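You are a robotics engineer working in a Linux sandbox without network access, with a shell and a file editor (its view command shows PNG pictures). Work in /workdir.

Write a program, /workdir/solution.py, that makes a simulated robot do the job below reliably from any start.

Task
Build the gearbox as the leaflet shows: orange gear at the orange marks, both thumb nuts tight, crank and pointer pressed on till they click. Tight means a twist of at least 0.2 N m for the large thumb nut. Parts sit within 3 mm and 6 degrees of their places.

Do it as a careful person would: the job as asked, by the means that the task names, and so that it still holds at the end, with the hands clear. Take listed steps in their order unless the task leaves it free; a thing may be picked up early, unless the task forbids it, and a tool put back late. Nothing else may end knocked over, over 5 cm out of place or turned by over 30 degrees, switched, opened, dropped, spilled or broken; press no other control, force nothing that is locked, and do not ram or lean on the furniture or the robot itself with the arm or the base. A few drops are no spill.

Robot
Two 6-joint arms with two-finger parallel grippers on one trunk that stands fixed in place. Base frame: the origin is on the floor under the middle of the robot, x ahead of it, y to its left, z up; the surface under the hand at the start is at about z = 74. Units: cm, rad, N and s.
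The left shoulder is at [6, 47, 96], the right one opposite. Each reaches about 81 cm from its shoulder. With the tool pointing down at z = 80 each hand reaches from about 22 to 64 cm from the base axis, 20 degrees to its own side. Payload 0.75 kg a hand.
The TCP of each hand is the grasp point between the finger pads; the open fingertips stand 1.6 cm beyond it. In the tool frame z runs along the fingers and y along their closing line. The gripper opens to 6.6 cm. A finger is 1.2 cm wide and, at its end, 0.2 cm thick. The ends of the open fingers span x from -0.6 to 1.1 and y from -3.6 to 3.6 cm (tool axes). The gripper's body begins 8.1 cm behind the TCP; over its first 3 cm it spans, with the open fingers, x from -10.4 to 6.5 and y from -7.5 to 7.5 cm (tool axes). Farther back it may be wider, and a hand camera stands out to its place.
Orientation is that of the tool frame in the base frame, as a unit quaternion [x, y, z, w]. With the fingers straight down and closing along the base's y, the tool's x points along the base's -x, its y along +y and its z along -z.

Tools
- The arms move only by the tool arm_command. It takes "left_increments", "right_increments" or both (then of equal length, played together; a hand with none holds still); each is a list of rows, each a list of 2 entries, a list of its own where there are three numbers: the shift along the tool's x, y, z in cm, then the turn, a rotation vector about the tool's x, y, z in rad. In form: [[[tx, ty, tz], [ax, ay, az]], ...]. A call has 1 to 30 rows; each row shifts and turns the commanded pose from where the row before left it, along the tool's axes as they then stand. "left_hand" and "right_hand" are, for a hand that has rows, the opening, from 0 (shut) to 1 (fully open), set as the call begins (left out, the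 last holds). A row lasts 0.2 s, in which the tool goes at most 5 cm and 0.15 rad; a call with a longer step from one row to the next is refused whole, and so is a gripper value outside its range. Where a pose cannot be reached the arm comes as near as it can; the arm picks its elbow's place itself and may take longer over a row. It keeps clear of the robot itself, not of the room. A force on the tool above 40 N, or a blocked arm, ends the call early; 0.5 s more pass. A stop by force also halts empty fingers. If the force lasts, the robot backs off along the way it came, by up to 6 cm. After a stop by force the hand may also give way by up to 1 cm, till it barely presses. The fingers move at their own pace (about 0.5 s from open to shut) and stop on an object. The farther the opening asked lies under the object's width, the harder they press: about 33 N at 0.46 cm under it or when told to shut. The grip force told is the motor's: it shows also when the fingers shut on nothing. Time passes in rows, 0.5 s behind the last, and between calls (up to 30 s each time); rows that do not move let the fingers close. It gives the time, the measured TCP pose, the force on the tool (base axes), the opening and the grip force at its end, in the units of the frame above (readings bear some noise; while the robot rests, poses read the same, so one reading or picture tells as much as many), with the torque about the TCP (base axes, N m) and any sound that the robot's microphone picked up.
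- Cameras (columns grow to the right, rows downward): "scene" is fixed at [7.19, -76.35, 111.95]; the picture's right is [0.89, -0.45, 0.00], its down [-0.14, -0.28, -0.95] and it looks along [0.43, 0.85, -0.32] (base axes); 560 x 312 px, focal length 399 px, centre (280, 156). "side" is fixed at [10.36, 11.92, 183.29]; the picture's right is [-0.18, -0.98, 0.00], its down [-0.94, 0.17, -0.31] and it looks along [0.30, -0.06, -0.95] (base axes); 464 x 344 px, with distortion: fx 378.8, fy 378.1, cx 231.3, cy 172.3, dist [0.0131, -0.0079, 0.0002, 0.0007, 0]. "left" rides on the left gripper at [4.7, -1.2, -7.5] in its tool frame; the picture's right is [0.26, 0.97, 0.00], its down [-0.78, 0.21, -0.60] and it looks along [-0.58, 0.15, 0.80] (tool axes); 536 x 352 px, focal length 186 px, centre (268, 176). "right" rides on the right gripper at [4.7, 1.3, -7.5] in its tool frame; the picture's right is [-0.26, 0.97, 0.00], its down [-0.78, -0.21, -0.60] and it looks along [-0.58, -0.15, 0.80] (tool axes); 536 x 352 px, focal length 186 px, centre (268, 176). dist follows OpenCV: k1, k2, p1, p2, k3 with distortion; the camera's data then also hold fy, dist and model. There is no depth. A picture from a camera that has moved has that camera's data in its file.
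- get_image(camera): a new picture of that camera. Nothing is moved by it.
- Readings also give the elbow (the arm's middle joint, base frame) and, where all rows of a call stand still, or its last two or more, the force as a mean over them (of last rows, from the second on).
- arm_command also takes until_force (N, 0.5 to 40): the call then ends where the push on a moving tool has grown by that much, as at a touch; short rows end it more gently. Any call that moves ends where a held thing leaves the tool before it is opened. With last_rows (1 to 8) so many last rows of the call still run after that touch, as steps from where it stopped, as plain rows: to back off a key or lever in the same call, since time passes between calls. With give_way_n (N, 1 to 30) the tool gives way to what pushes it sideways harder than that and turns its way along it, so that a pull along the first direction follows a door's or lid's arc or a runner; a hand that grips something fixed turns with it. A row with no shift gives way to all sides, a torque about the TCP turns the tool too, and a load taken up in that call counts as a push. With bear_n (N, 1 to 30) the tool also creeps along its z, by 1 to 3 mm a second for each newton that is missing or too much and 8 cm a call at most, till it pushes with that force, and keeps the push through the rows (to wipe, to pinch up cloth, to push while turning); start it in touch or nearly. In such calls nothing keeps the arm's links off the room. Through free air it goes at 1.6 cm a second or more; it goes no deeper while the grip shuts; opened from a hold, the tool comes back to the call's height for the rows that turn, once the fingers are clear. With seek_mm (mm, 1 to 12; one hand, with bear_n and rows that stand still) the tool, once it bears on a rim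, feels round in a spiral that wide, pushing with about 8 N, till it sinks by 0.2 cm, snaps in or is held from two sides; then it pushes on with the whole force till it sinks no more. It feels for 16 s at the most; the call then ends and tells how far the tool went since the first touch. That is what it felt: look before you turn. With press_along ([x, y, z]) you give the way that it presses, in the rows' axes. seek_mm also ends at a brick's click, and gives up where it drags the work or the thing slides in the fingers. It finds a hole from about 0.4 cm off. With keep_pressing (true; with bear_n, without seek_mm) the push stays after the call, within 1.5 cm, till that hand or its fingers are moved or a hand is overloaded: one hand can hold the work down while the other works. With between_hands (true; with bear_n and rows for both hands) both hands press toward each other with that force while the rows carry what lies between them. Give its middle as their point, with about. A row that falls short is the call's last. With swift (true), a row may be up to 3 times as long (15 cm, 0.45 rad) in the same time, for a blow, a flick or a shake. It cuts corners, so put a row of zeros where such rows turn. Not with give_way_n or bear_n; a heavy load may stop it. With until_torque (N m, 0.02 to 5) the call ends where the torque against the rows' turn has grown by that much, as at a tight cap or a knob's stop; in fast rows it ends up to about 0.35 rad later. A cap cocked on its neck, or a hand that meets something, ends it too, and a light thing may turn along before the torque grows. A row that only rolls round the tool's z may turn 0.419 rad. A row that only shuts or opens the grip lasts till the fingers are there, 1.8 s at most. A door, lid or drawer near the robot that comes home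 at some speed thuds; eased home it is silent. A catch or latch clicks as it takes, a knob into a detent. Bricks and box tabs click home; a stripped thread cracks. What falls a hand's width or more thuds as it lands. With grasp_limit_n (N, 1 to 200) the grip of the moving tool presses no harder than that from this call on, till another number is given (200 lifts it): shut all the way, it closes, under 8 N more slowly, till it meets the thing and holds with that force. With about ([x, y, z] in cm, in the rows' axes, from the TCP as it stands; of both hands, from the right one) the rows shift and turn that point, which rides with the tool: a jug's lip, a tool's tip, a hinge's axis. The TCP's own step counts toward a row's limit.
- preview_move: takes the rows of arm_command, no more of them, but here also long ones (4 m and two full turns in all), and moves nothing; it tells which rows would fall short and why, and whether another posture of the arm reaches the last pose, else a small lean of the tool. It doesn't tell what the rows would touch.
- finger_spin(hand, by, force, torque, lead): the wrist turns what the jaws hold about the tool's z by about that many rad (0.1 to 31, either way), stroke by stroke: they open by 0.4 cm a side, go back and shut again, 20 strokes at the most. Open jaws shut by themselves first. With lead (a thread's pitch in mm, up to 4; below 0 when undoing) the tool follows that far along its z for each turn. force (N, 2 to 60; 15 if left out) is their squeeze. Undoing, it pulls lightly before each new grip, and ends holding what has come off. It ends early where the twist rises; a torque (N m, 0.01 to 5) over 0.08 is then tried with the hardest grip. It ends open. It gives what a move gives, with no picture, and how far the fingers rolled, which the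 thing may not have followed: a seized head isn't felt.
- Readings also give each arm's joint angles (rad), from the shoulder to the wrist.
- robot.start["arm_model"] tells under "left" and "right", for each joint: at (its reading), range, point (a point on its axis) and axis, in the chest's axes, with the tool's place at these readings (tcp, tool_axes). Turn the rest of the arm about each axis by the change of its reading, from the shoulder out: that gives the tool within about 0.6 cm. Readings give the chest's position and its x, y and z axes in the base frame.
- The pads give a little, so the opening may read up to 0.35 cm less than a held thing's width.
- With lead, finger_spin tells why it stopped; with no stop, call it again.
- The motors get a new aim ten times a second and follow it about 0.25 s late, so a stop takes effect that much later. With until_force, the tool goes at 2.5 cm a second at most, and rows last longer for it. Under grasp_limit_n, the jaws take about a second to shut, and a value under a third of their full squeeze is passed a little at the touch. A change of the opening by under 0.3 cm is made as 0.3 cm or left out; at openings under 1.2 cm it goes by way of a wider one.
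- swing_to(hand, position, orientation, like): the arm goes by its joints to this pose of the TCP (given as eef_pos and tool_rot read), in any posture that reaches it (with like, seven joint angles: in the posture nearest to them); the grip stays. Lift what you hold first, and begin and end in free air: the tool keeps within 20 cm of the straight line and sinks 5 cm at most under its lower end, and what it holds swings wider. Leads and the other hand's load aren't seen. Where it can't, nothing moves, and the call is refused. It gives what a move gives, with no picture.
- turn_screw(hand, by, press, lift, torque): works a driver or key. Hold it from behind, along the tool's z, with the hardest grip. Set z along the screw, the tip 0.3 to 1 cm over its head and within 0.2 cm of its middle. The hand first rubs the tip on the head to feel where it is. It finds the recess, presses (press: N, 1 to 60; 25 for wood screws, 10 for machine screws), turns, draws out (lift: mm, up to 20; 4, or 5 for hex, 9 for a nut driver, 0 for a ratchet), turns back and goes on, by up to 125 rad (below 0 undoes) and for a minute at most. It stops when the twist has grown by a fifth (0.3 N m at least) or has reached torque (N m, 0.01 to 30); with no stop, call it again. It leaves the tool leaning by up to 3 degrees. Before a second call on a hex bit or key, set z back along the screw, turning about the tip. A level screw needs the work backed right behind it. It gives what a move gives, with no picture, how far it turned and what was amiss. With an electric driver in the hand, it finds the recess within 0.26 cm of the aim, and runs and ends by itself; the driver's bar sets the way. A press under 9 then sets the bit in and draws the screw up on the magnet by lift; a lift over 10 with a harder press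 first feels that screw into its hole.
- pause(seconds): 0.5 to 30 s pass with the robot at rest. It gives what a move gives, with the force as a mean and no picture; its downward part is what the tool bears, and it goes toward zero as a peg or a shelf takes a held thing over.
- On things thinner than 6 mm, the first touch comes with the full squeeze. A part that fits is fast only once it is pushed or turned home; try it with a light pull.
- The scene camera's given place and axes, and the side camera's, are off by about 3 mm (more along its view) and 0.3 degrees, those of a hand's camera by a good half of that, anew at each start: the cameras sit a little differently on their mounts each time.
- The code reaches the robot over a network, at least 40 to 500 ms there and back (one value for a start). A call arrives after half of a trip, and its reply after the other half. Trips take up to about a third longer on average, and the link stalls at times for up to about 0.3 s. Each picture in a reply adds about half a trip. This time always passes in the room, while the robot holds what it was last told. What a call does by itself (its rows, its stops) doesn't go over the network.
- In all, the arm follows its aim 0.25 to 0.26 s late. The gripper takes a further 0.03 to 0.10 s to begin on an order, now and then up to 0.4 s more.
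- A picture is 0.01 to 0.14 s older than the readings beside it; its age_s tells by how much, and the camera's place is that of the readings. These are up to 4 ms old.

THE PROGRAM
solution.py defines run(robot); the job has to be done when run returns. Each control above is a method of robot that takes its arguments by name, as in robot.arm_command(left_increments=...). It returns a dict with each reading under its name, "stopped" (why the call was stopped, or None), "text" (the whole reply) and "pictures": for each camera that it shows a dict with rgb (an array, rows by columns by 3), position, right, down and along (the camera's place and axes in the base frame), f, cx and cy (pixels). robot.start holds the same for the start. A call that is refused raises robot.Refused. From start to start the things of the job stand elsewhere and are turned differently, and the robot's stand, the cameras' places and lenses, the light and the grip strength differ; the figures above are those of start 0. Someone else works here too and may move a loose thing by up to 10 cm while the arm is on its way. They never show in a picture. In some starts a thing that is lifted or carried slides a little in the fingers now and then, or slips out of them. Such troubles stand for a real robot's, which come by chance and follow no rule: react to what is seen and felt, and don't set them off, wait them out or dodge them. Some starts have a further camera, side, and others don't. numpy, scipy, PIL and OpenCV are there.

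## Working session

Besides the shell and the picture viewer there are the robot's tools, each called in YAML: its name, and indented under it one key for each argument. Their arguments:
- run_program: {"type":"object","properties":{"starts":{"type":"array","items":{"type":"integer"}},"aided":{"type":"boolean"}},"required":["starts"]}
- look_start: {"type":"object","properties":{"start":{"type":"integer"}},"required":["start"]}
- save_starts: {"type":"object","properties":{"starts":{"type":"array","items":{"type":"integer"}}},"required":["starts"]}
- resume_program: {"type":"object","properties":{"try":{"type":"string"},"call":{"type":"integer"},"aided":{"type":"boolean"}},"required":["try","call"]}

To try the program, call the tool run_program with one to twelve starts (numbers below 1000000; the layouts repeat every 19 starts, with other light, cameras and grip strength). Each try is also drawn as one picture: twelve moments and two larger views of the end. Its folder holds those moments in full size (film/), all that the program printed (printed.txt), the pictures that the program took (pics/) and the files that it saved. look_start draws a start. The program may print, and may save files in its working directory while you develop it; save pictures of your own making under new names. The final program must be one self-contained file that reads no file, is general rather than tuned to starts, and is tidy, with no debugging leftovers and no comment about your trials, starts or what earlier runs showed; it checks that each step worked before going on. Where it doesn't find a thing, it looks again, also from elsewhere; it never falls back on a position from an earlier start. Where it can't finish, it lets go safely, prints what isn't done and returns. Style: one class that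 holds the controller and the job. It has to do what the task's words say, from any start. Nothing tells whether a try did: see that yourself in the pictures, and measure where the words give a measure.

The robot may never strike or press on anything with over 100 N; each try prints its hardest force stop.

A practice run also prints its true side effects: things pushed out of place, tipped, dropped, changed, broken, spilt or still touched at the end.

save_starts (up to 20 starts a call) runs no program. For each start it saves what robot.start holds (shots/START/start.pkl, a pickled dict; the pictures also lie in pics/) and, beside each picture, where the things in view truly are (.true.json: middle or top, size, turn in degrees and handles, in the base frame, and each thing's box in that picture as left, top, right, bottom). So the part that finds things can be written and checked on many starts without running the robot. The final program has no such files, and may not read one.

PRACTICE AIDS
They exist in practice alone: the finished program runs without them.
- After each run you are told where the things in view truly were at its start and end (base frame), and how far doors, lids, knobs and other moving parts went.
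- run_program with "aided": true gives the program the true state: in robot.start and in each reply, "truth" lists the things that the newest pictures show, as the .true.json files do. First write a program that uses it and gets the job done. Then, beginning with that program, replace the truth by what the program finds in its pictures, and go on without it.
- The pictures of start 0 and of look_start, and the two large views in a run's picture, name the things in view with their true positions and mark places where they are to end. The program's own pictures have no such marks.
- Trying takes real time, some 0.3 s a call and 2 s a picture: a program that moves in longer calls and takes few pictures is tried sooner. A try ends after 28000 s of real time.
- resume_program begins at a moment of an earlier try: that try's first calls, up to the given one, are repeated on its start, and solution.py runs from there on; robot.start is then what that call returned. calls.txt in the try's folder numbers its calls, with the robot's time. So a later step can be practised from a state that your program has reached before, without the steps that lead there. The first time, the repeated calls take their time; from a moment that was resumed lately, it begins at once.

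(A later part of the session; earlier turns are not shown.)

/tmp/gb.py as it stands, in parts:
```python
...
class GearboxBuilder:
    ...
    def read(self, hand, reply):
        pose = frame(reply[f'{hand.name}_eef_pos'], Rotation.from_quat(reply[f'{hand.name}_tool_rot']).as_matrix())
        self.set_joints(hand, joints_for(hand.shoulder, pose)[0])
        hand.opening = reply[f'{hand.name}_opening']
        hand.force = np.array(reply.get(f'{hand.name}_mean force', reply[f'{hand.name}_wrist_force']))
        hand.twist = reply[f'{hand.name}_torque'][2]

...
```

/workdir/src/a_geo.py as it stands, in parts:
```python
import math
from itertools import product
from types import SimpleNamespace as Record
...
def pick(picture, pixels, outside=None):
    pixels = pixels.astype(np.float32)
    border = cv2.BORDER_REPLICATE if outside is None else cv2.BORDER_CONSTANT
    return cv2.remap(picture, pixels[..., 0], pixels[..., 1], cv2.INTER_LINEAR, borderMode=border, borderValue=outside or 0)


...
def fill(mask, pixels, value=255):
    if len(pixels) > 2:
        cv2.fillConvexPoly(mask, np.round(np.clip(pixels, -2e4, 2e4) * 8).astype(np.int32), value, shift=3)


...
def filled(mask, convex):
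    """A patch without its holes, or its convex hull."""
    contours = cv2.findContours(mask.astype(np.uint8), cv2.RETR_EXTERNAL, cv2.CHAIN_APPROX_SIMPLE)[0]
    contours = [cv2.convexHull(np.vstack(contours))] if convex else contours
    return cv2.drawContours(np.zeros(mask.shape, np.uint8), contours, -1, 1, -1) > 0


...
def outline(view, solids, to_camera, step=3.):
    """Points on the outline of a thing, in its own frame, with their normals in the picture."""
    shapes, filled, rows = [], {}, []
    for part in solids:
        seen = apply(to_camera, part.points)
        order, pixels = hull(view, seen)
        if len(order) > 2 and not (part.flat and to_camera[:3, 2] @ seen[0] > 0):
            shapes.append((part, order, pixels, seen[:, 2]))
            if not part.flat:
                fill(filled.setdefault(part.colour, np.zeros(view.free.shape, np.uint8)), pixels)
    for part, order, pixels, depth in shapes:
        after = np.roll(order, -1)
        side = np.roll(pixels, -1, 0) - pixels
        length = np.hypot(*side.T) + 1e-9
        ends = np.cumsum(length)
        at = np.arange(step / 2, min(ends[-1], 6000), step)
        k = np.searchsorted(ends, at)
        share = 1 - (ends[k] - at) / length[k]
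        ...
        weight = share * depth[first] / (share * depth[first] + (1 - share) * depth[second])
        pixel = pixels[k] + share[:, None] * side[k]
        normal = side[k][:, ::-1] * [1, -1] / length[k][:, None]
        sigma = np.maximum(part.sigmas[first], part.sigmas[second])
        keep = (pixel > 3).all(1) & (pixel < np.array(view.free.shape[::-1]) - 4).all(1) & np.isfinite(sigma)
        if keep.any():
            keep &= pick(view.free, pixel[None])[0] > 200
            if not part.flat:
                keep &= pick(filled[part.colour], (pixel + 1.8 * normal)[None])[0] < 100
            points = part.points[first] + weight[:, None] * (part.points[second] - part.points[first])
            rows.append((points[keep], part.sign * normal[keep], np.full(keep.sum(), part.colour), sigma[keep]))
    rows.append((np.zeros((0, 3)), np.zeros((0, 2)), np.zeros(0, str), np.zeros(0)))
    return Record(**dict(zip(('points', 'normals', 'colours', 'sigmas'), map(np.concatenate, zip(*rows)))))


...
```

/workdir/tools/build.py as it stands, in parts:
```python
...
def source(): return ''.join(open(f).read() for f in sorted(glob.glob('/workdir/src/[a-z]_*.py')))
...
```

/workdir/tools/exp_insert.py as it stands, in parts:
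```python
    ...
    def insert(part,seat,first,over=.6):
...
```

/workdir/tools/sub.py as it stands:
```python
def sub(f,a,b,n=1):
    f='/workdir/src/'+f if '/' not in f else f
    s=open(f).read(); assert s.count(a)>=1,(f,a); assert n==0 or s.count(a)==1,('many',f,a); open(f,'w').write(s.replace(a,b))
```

```bash
cd /workdir/src; cat e_find.py; grep -n "found" ../tools/hooks.py
```

```text
    # ------------------------------------------------------------ finding

    def ground(self, view, pixel, level):
        """Where a pixel's ray meets a level."""
        camera = view.camera
        ray = camera[:3, :3] @ np.r_[(pixel - view.centre) / view.f, 1]
        return camera[:3, 3] + ray * (level - camera[2, 3]) / min(ray[2], -1e-3)

    def known_pixels(self, view, without=None):
        """For each pixel the number of the colour that known parts should give it."""
        out = np.zeros(view.free.shape, np.uint8)
        for part in self.in_view(view, 70.):
            if without is None or without is not part and without is not part.parent:
                drawn = paint(view, part.shape.looks, inverse(view.camera) @ self.pose_of(part), out.shape)
                out[drawn > 0] = drawn[drawn > 0]
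        return out

    def in_range(self, view, place):
        """Whether a place is over the table, not behind the leaflet, and seen near and steeply enough to tell things apart."""
        ray = view.camera[:3, 3] - place
        if self.leaflet is not None:
            eye, point = apply(inverse(self.leaflet), [view.camera[:3, 3], place])
            if point[2] < 0 < eye[2] and abs(eye[0] + (point - eye)[0] * eye[2] / (eye - point)[2]) < LEAFLET[0] / 2 + 2:
                return False
        return np.linalg.norm(ray) < min(46, 1.75 * ray[2]) and (AREA[0] < place[:2]).all() and (place[:2] < AREA[1]).all()

    def blobs(self, view, kind):
        """Windows on the patches of a part's colour that no known part accounts for; notes which pixels can tell."""
        known = self.known_pixels(view, self.base if kind is self.base.shape else None)
        view.usable = (view.free > 0) & ~grown((known > 0) & ((known != COLOURS.index('dark')) | (kind.colour == 'dark')), 3)
        for colour in {'yellow', 'green', 'blue', 'orange', 'white' if kind is self.base.shape else 'blue'}:
            if all(part.shows != colour for part in kind.looks):
                view.usable &= ~view.masks[colour][0]
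        floor = view.masks['wood'][0] | view.masks['pale' if kind.colour in ('dark', 'white') else 'grey'][0] | grown(known, 2)
        found = []
        for mask in view.masks[kind.colour]:
            mask = mask & view.usable
            joined = cv2.morphologyEx(mask.astype(np.uint8), cv2.MORPH_CLOSE if kind.colour == 'seal' else cv2.MORPH_OPEN, np.ones((2, 2)))
            _, labels, boxes, middles = cv2.connectedComponentsWithStats(joined)
            for label in np.flatnonzero(boxes[1:, 4] > 25) + 1:
                place = self.ground(view, middles[label], kind.level + .7)
                seen = apply(inverse(view.camera), place)
                size = 2 * kind.radius * view.f / seen[2]
                if not (self.in_range(view, place) and .25 < boxes[label, 2:4].max() / size < 2.4):
                    continue
                blob = filled(grown(labels == label, 1) & mask, kind.colour == 'seal') & view.usable
                around = grown(blob, 6) & ~grown(blob, 3) & (view.free > 0)
                if floor[around].sum() < .55 * around.sum():
                    continue
                width = min(1.1 * boxes[label, 2:4].max() + size, 700)
                zoom, corner = 90 / width, middles[label] - width / 2
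                cut = lambda picture: cv2.warpAffine(picture.astype(np.float32), np.c_[zoom * np.eye(2), (.5 - corner) * zoom - .5], (90, 90))
                others = {COLOURS.index(part.shows): cut(view.masks[part.shows][0]) for part in kind.looks
                          if part.shows not in (None, kind.colour)}
                found.append(Record(view=view, corner=corner, zoom=zoom, mask=cut(blob), usable=cut(view.usable) > .5, others=others,
                                    place=place, pixel=middles[label], middle=middle_of(cut(blob)),
                                    whole=(view.free[grown(blob, 2)] > 0).all() and not (blob[0].any() or blob[:, [0, -1]].any())))
        return found

    def likeness(self, kind, blob, pose):
        """How well a part at a pose covers a blob, and how far the blob's middle lies from that of its picture."""
        drawn = paint(blob.view, kind.looks, inverse(blob.view.camera) @ pose, blob.mask.shape, blob.corner, blob.zoom)
        own = drawn == COLOURS.index(kind.colour)
        seen = own & blob.usable
        if not seen.any():
            return 0., np.zeros(2)
        both = blob.mask[seen].sum()
        value = both / (max(seen.sum(), .6 * own.sum()) + blob.mask.sum() - both)
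        for number, mask in blob.others.items():
            patch = (drawn == number) & blob.usable
            value *= .7 + .3 * (mask[patch].sum() + 3) / (patch.sum() + 5)
        return value, (blob.middle - middle_of(seen)) / blob.zoom

    def guesses(self, kind, blob):
        """For each way that a part can lie, the two poses that look most like a blob."""
        found, steps = [], 48 if kind.radius > 8 else 20
        for number, rest in enumerate(kind.rests):
            trials = []
            for step in range(1 if abs(rest[2, 2]) > .99 and not kind.symmetry else steps // (kind.symmetry or 1)):
                pose = self.resting(kind, about_z(2 * np.pi * step / steps) @ rest, blob.place, kind.level)
                for _ in range(3):
                    value, miss = self.likeness(kind, blob, pose)
                    pose = shifted(pose, blob.place - self.ground(blob.view, blob.pixel - miss, kind.level + .7))
                    if value < .1:
                        break
                trials.append(Record(value=value - .05 * (number > 0), pose=pose, centre=apply(pose, kind.centre),
                                     upright=number == 0, view=blob.view))
            found += sorted(trials, key=lambda trial: -trial.value)[:2]
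        return sorted(found, key=lambda trial: -trial.value)

    def candidates(self, views, kind):
        """Where the pictures show something like a part of this kind that isn't known, the likeliest first."""
        found = [self.guesses(kind, blob)[0] for view in views for blob in self.blobs(view, kind)]
        found, places = sorted((one for one in found if one.value > .45), key=lambda one: -one.value), []
        for one in found:
            near = [place for place in places if np.linalg.norm((place.centre - one.centre)[:2]) < max(2.6, kind.radius)]
            if not near:
                one.values = {}
                places.append(one)
            (near or [one])[0].values.setdefault(id(one.view), one.value - .45)
        return sorted(places, key=lambda place: -sum(list(place.values.values())[:3]))

    def votes(self, kind, pose, views, slack):
        """For each picture that can tell, how well it shows the part at a pose or within the slack of it, and its blob."""
        found = []
        for view in views:
            to_camera = inverse(view.camera) @ pose
            centre = apply(to_camera, kind.centre)
            if centre[2] < 5:
                continue
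            pixel, scale, trials = project(view, centre[None])[0], centre[2] / view.f, []
            for blob in view.blobs:
                if np.linalg.norm(blob.pixel - pixel) * scale < .8 * kind.radius + 2 * slack:
                    shift = view.camera[:3, :2] @ self.likeness(kind, blob, pose)[1] * scale
                    value = self.likeness(kind, blob, shifted(pose, shift))[0] * math.exp(-.15 * shift @ shift / slack ** 2)
                    trials.append((value, blob))
            if trials:
                value, blob = max(trials, key=lambda trial: trial[0])
                found.append((max(value, .25), 1. if blob.whole else .4, blob))
            elif (pick(view.usable.view(np.uint8), project(view, apply(to_camera, kind.points[::7]))[None], 0) > 0).mean() > .9:
                found.append((.25, .5, None))
        return found

    def recognise(self, views, kind, slack):
        """The poses in which the pictures agree that a part of this kind lies that isn't known, the likeliest first."""
        for view in views:
            view.blobs = self.blobs(view, kind)

        def score(pose):
            votes = sorted(vote[:2] for vote in self.votes(kind, pose, views, slack))
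            votes = np.array(votes[len(votes) > 2:] + [(.4, .2)])
            lowest = apply(pose, kind.points)[:, 2].min() - kind.level
            return votes[:, 0] @ votes[:, 1] / votes[:, 1].sum() - .06 * max(0, abs(lowest) - .3) ** 2 / slack

        ways = .2 * math.sqrt(kind.radius) * np.eye(3)[:2 if kind is self.base.shape else 3]
        slides = [lambda pose, size, way=way: shifted(pose, size * way) for way in ways]
        turns = [lambda pose, size, axis=axis: turned(pose, size * axis, apply(pose, kind.centre)) for axis in .2 * np.eye(3)]
        left, found = sorted((blob for view in views for blob in view.blobs), key=lambda blob: (not blob.whole, blob.zoom)), []
        while left:
            starts = [(score(one.pose) - .03 * (not one.upright), one) for one in self.guesses(kind, left.pop(0)) if one.value > .35]
            trials = []
            for value, one in sorted(starts, key=lambda start: -start[0])[:4]:
                if value > max(.36, max(start[0] for start in starts) - .12):
                    value, pose = climb(score, one.pose, slides + turns[2:])
                    trials.append(Record(value=value - .03 * (not one.upright), pose=pose, rests=True))
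                    if kind is not self.base.shape and .45 < value < .8:
                        value, pose = climb(score, pose, slides + turns)
                        trials.append(Record(value=value - .09, pose=pose, rests=False))
            best = max(trials, key=lambda trial: trial.value, default=None)
            if best and best.value > (.38 if kind is self.base.shape else .48):
                seen = [blob for value, _, blob in self.votes(kind, best.pose, views, slack) if value > .5]
                best.centre, best.views = apply(best.pose, kind.centre), len(seen)
                found.append(best)
                if best.value > .62:
                    left = [blob for blob in left if not any(blob.view is other.view and np.linalg.norm(blob.pixel - other.pixel) < 8 for other in seen)]
        return apart(sorted(found, key=lambda one: -(one.value - .4) * min(one.views, 4) ** .5), max(2, .8 * kind.radius))

    def bores(self, view):
        """The round dark spots in a picture that could top a standing sleeve: their places, and how well its outline fits."""
        cell, size = .125, 560
        corner = np.r_[view.camera[:2, 3] - cell * size / 2, TABLE + 5.2]
        lens = np.array([[view.f, 0, view.centre[0]], [0, view.f, view.centre[1]], [0, 0, 1]])
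        plane = lens @ (inverse(view.camera) @ frame(corner, cell * np.eye(3)))[:3, [0, 1, 3]]
        usable = (view.free > 0) & ~grown(self.known_pixels(view), 2) & view.masks['dull'][0]
        darkness, usable = (cv2.warpPerspective(picture.astype(np.float32), plane, (size, size), flags=cv2.WARP_INVERSE_MAP | cv2.INTER_LINEAR)
                            for picture in (view.maps['dark'], usable))
        rim = cv2.circle(np.zeros((11, 11), np.uint8), (5, 5), 5, 1)
        depth = (cv2.blur(darkness, (5, 5)) - cv2.dilate(darkness, rim)) * (cv2.blur(usable, (5, 5)) > .6)
        rows, columns = np.nonzero((depth > .12) & (depth == cv2.dilate(depth, np.ones((9, 9), np.uint8))))
        found = []
        for place in corner + cell * np.c_[columns, rows, 0 * rows]:
            to_camera = inverse(view.camera) @ frame(place - 5 * UP)
            if self.in_range(view, place):
                value = outline_match(view, outline(view, self.sleeves[0].shape.edges[:1], to_camera, 1.5), to_camera, 3)
                found += [Record(place=place, value=value, eye=view.camera[:3, 3])] * bool(value > .4)
        return found

    def standing(self, views, kind, slack):
        """The poses in which the pictures agree that the bore of a standing sleeve shows, the likeliest first."""
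        spots, found = [view.bores for view in views if kind is self.sleeves[0].shape], []
        for place in (spot.place for seen in spots for spot in seen):
            away = lambda spot: np.linalg.norm(spot.place - place)
            near = [spot for spot in (min(seen, key=away) for seen in spots if seen) if away(spot) < 3 * slack]
            rays = np.array([(spot.place - spot.eye) / np.linalg.norm(spot.place - spot.eye) for spot in near])
            across = np.eye(3) - rays[:, None] * rays[..., None]
            gaps = np.array([spot.place - place for spot in near])[..., None]
            shift = np.linalg.solve(across.sum(0) + np.diag([0, 0, 2 * slack]), (across @ gaps).sum(0))
            agree = np.exp(-.5 * np.square(across @ (gaps - shift) / slack).sum((1, 2)))
            pose = frame(place + shift[:, 0] - 5 * UP)
            found.append(Record(value=agree @ [spot.value ** 2 for spot in near] - shift[2, 0] ** 2, views=len(near),
                                pose=pose, centre=apply(pose, kind.centre), rests=True))
        return apart(sorted((one for one in found if one.value > .3), key=lambda one: -one.value), 1.5)

    def sight(self, view, part, pose):
        """Takes a recognised pose as a rough measurement, and fits the outline from there."""
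        ray = (pose - self.pose_of(view.hand.camera))[:3, 3]
        self.pin(part, view.hand.camera, pose, [.15, .15, 1., .1, .1, .05], aligning(UP, ray / np.linalg.norm(ray)))
        self.correct(view, [part], 5)

    def map_table(self, view):
        """Notes for each square centimetre of the table that is in sight whether it shows wood or something pale."""
        seen = apply(inverse(view.camera), GRID)
        near = np.flatnonzero((seen[:, 2] > 5) & (np.linalg.norm(seen, axis=1) < 55))
        pixels = np.round(project(view, seen[near])).astype(int)
        inside = (pixels >= 0).all(1) & (pixels < view.free.shape[::-1]).all(1)
        near, (u, v) = near[inside], pixels[inside].T
        clear = (view.free[v, u] > 0) & ~grown(self.known_pixels(view), 3)[v, u]
        near, u, v = near[clear], u[clear], v[clear]
        self.wood[near] += .5 * (2. * view.masks['wood'][0][v, u] - 1 - self.wood[near])
        self.paper[near] += .5 * (view.masks['pale'][0][v, u] - self.paper[near])

    def on_table(self, values, points):
        """What a map of the table holds at these points."""
        cells = np.clip(np.round(points[..., :2] - AREA[0]).astype(int), 0, AREA[1] - AREA[0] - 1)
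        return values.reshape(AREA[1] - AREA[0])[cells[..., 0], cells[..., 1]]

    def vacate(self, part):
        """Takes it that a part leaves bare table behind, unless its patch on the map is as large as a tray."""
        patches = cv2.connectedComponents((self.wood.reshape(AREA[1] - AREA[0]) < .4).astype(np.uint8))[1].ravel()
        for patch in set(self.on_table(patches, apply(self.pose_of(part), part.shape.cloud))) - {0}:
            if np.sum(patches == patch) < 130:
                self.wood[patches == patch] = .6

    def find_leaflet(self):
        """Finds the leaflet's lower edge, behind the base, with wood before it and paper behind it."""
        along = np.arange(-20, 21, 2.)
        strips = [np.array([(x, y) for x in depths for y in ys]) for depths, ys in (
            ((-2, -1), along), ((1, 2), along), ((1, 2, 3), (-24, -23, 23, 24)))]
        places = self.pose_of(self.base)[:2, 3] + np.mgrid[10:34:.5, -18:18].reshape(2, -1).T
        best = 0.
        for heading in np.radians(np.arange(-40, 41, 2)):
            before, behind, beside = (places[:, None] + strip @ about_z(heading)[:2, :2].T for strip in strips)
            scores = self.on_table(self.wood, before).mean(1) + self.on_table(self.paper - self.wood, behind).mean(1) / 2
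            scores += .3 * self.on_table(self.wood, beside).mean(1)
            if scores.max() > best:
                best, place, yaw = scores.max(), places[scores.argmax()], heading
        if best > .9:
            self.leaflet = frame([*place, TABLE], about_z(yaw) @ about_y(LEAFLET_LEAN) @ np.array([[0, 0, -1], [-1, 0, 0], [0, 1, 0]]))

    def face(self, hand, target, distance, heading=0., tilt=0.):
        self.travel(hand, self.clear_pose(hand, self.viewing(hand, target, distance, heading, tilt)), None if hand.held else WIDEST)

    def view_of(self, hand, target, distance, heading=0., tilt=0.):
        for _ in range(2):
            self.face(hand, target, distance, heading, tilt)
            view = self.look(hand)
            if not self.base_moved(hand):
                break
        self.map_table(view)
        view.bores = self.bores(view)
        return view

    def look_again(self, hand, part):
        """Looks at a part on the base from another side, which tells its height from its distance."""
        place = self.pose_of(part)[:3, 3]
        sight = lambda pose: unit(apply(pose, hand.camera.pose[:3, 3]) - place)
        before = sight(self.pose_of(hand))
        ray = before @ self.pose_of(self.base)[:3, :3]
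        self.cov[part.at, part.at][:3, :3] += np.outer(ray, ray) * .3 ** 2
        self.view_of(hand, place, 17., *min(SIDES, key=lambda side: sight(self.viewing(hand, place, 17., *side)) @ before))

    def base_moved(self, hand):
        """Makes sure of the base if the last picture didn't show it where it was, and tells whether that was needed."""
        if not unseen(self.base):
            return False
        self.face(hand, self.base.pose[:3, 3], 28., .4)
        self.look(hand)
        if unseen(self.base, .55):
            self.may_have_moved(40.)
            self.find_base(hand)
        return True

    def find_base(self, hand):
        """Finds the base in this hand's pictures, however far it or the arm is from where it was thought to be."""
        spots = [] if self.base.pose is None else [self.base.pose[:2, 3]]
        for x, y in spots + [(47, 0), (52, 12), (40, 12), (40, -12), (52, -12), (30, 0)]:
            self.face(hand, np.array([x, y, TABLE]), 31., .6)
            view = self.photograph(hand)
            for found in self.recognise([view], self.base.shape, 1.)[:1]:
                if self.base.pose is None:
                    self.assume(self.base, found.pose, [4, 4, .01, .001, .001, .3])
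                self.sight(view, self.base, found.pose)
                if (self.base.support or 0) > .6:
                    return
                self.may_have_moved(40.)
        raise Unfinished('the base was not found')

    def missing(self, kind=None):
        return [part for part in self.parts if part.pose is None and (kind is None or part.shape is kind)]

    def lose(self, part):
        self.vacate(part)
        part.last, part.pose, part.parent, part.seat = apply(self.pose_of(part), part.shape.centre), None, None, None

    def inspect(self, kind, place, shift=0.):
        """Looks at a place closely from several sides, and takes over the parts of a kind that it recognises."""
        hand, views = self.hands[int(place[1] < 0)], []
        for heading, tilt in ((.6, .45), (-.6, .25), (0, -.15), (1.2, .55)):
            views.append(self.view_of(hand, place, 21., heading + .3 * shift, tilt - .2 * shift))
            if len(views) > 1 and self.adopt(views, kind, place):
                return

    def adopt(self, views, kind, place):
        """Takes over the parts of a kind that the pictures agree on. True if one of them is near the place."""
        found = [one for one in self.standing(views, kind, .35) if one.value > .65 and one.views > 1]
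        found = found or [one for one in self.recognise(views, kind, .4) if one.value > .55 and one.views > 1]
        there = False
        for part, one in zip(self.missing(kind), found):
            tilt, supports = .03 if one.rests and not kind.teeth else .12, []
            self.assume(part, one.pose, [.25, .25, .25, tilt, tilt, .1])
            for view in views:
                self.set_joints(view.hand, view.joints)
                self.correct(view, [part], 7)
                supports.append(.6 if part.support is None else part.support)
            part.found = one
            if min(one.value, .8) + np.mean(sorted(supports)[-2:]) < 1.25:
                part.pose = None
            there |= part.pose is not None and np.linalg.norm(one.centre - place) < kind.radius + 2
        return there

    def search(self, spots, views=(), shift=0.):
        """Takes pictures of spots on the table, each from a heading, and inspects what looks like a missing part."""
        views = list(views)
        for x, y, heading in spots:
            hand = self.hands[int(y < 0)]
            views.append(self.view_of(hand, np.array([x, y, TABLE]), 31., heading))
            del views[-1].maps, views[-1].rgb
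        for kind in {id(part.shape): part.shape for part in self.missing()}.values():
            most = len(self.missing(kind)) + 3
            for place in self.standing(views, kind, .7)[:most] + self.candidates(views, kind)[:most]:
                known = [apply(self.pose_of(part), part.shape.centre) for part in self.parts if part.pose is not None]
                if self.missing(kind) and np.linalg.norm(known - place.centre, axis=1).min() > 2:
                    self.inspect(kind, place.centre, shift)

    def survey(self, shift=0., views=()):
        spots = [(30, 8, .4), (46, 22, 0), (62, 22, 0), (66, 40, 0), (56, 58, .3), (45, 42, 0), (34, 58, .2), (24, 46, 0), (28, 32, .3)]
        self.search([(x + 5 * shift, y + 4 * shift if side > 0 else min(8 - y, -2) - 4 * shift, heading + .4 * shift)
                     for side in (1, -1) for x, y, heading in spots], views, shift)

    def find_lost(self):
        """Looks for the parts that have gone from their places, near these places."""
        for part in self.missing():
            for reach in (0, 9):
                if part.pose is None and part.last is not None:
                    x, y = np.clip(part.last[:2], (24, -55), (66, 65))
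                    self.search([(x - reach, y, .5), (x + reach, y, -.3), (x, y - reach, 0), (x, y + reach, .5)][:4 if reach else 2])
            part.last = None

    def get_ready(self):
        """Learns how the cameras and joints sit, and where the base, the leaflet and the parts are."""
        views = []
        for hand in self.hands:
            self.park(hand)
            self.fit_mount(hand)
        for hand in self.hands[::-1]:
            self.find_base(hand)
            place = self.base.pose[:3, 3].copy()
            for ahead, distance, heading, tilt in ((14, 31, .6, .35), (0, 25, .9, .1), (0, 25, 0, 0), (0, 25, .5, .6)):
                views.append(self.view_of(hand, place + [ahead, 0, 0], distance, heading, tilt))
                del views[-1].maps, views[-1].rgb
                if ahead:
                    self.find_leaflet()
        self.survey(views=views)
        self.find_leaflet()
50:        s.log('INSPECT',before[0].name,place.round(1),'->',[(apply(s.pose_of(p),kind.centre).round(1).tolist(),round(np.degrees(tilt_of(p.pose))),round(p.found.value,2),p.found.rests,p.support and round(p.support,2)) for p in before if p.pose is not None].__repr__().replace('np.float64',''))
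```

```bash
cd /workdir/tools; python - <<'E'
from sub import sub
sub('e_find.py','''            part.found = one
''','')
sub('a_geo.py','''import math
from itertools''','''"""Builds the gearbox of the leaflet with two soft arms, guided by their hand cameras.

Lengths are in cm, angles in rad, forces in N; poses are 4 x 4 matrices.
The base's frame has its x along the row of pockets, away from the orange marks.
"""
import math
from itertools''')
sub('a_geo.py','shapes, filled, rows = [], {}, []','shapes, covers, rows = [], {}, []')
sub('a_geo.py','fill(filled.setdefault(','fill(covers.setdefault(')
sub('a_geo.py','pick(filled[part.colour]','pick(covers[part.colour]')
s=open('hooks.py').read()
s=s.replace("round(p.found.value,2),p.found.rests,","")
open('hooks.py','w').write(s)
E
python -c "import sys;sys.path.insert(0,'/workdir/tools');from build import source;open('/workdir/solution.py','w').write(source())"; cd ..; python -m pyflakes solution.py 2>&1 | head; python -c "import solution; print('ok')"; wc solution.py; awk '{ if (length($0)>140) c++ } END {print c}' solution.py; mkdir -p finals; cp solution.py finals/v1.py
```

```text
python3.13: No module named pyflakes
ok
  2283  14498 122713 solution.py
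9
```

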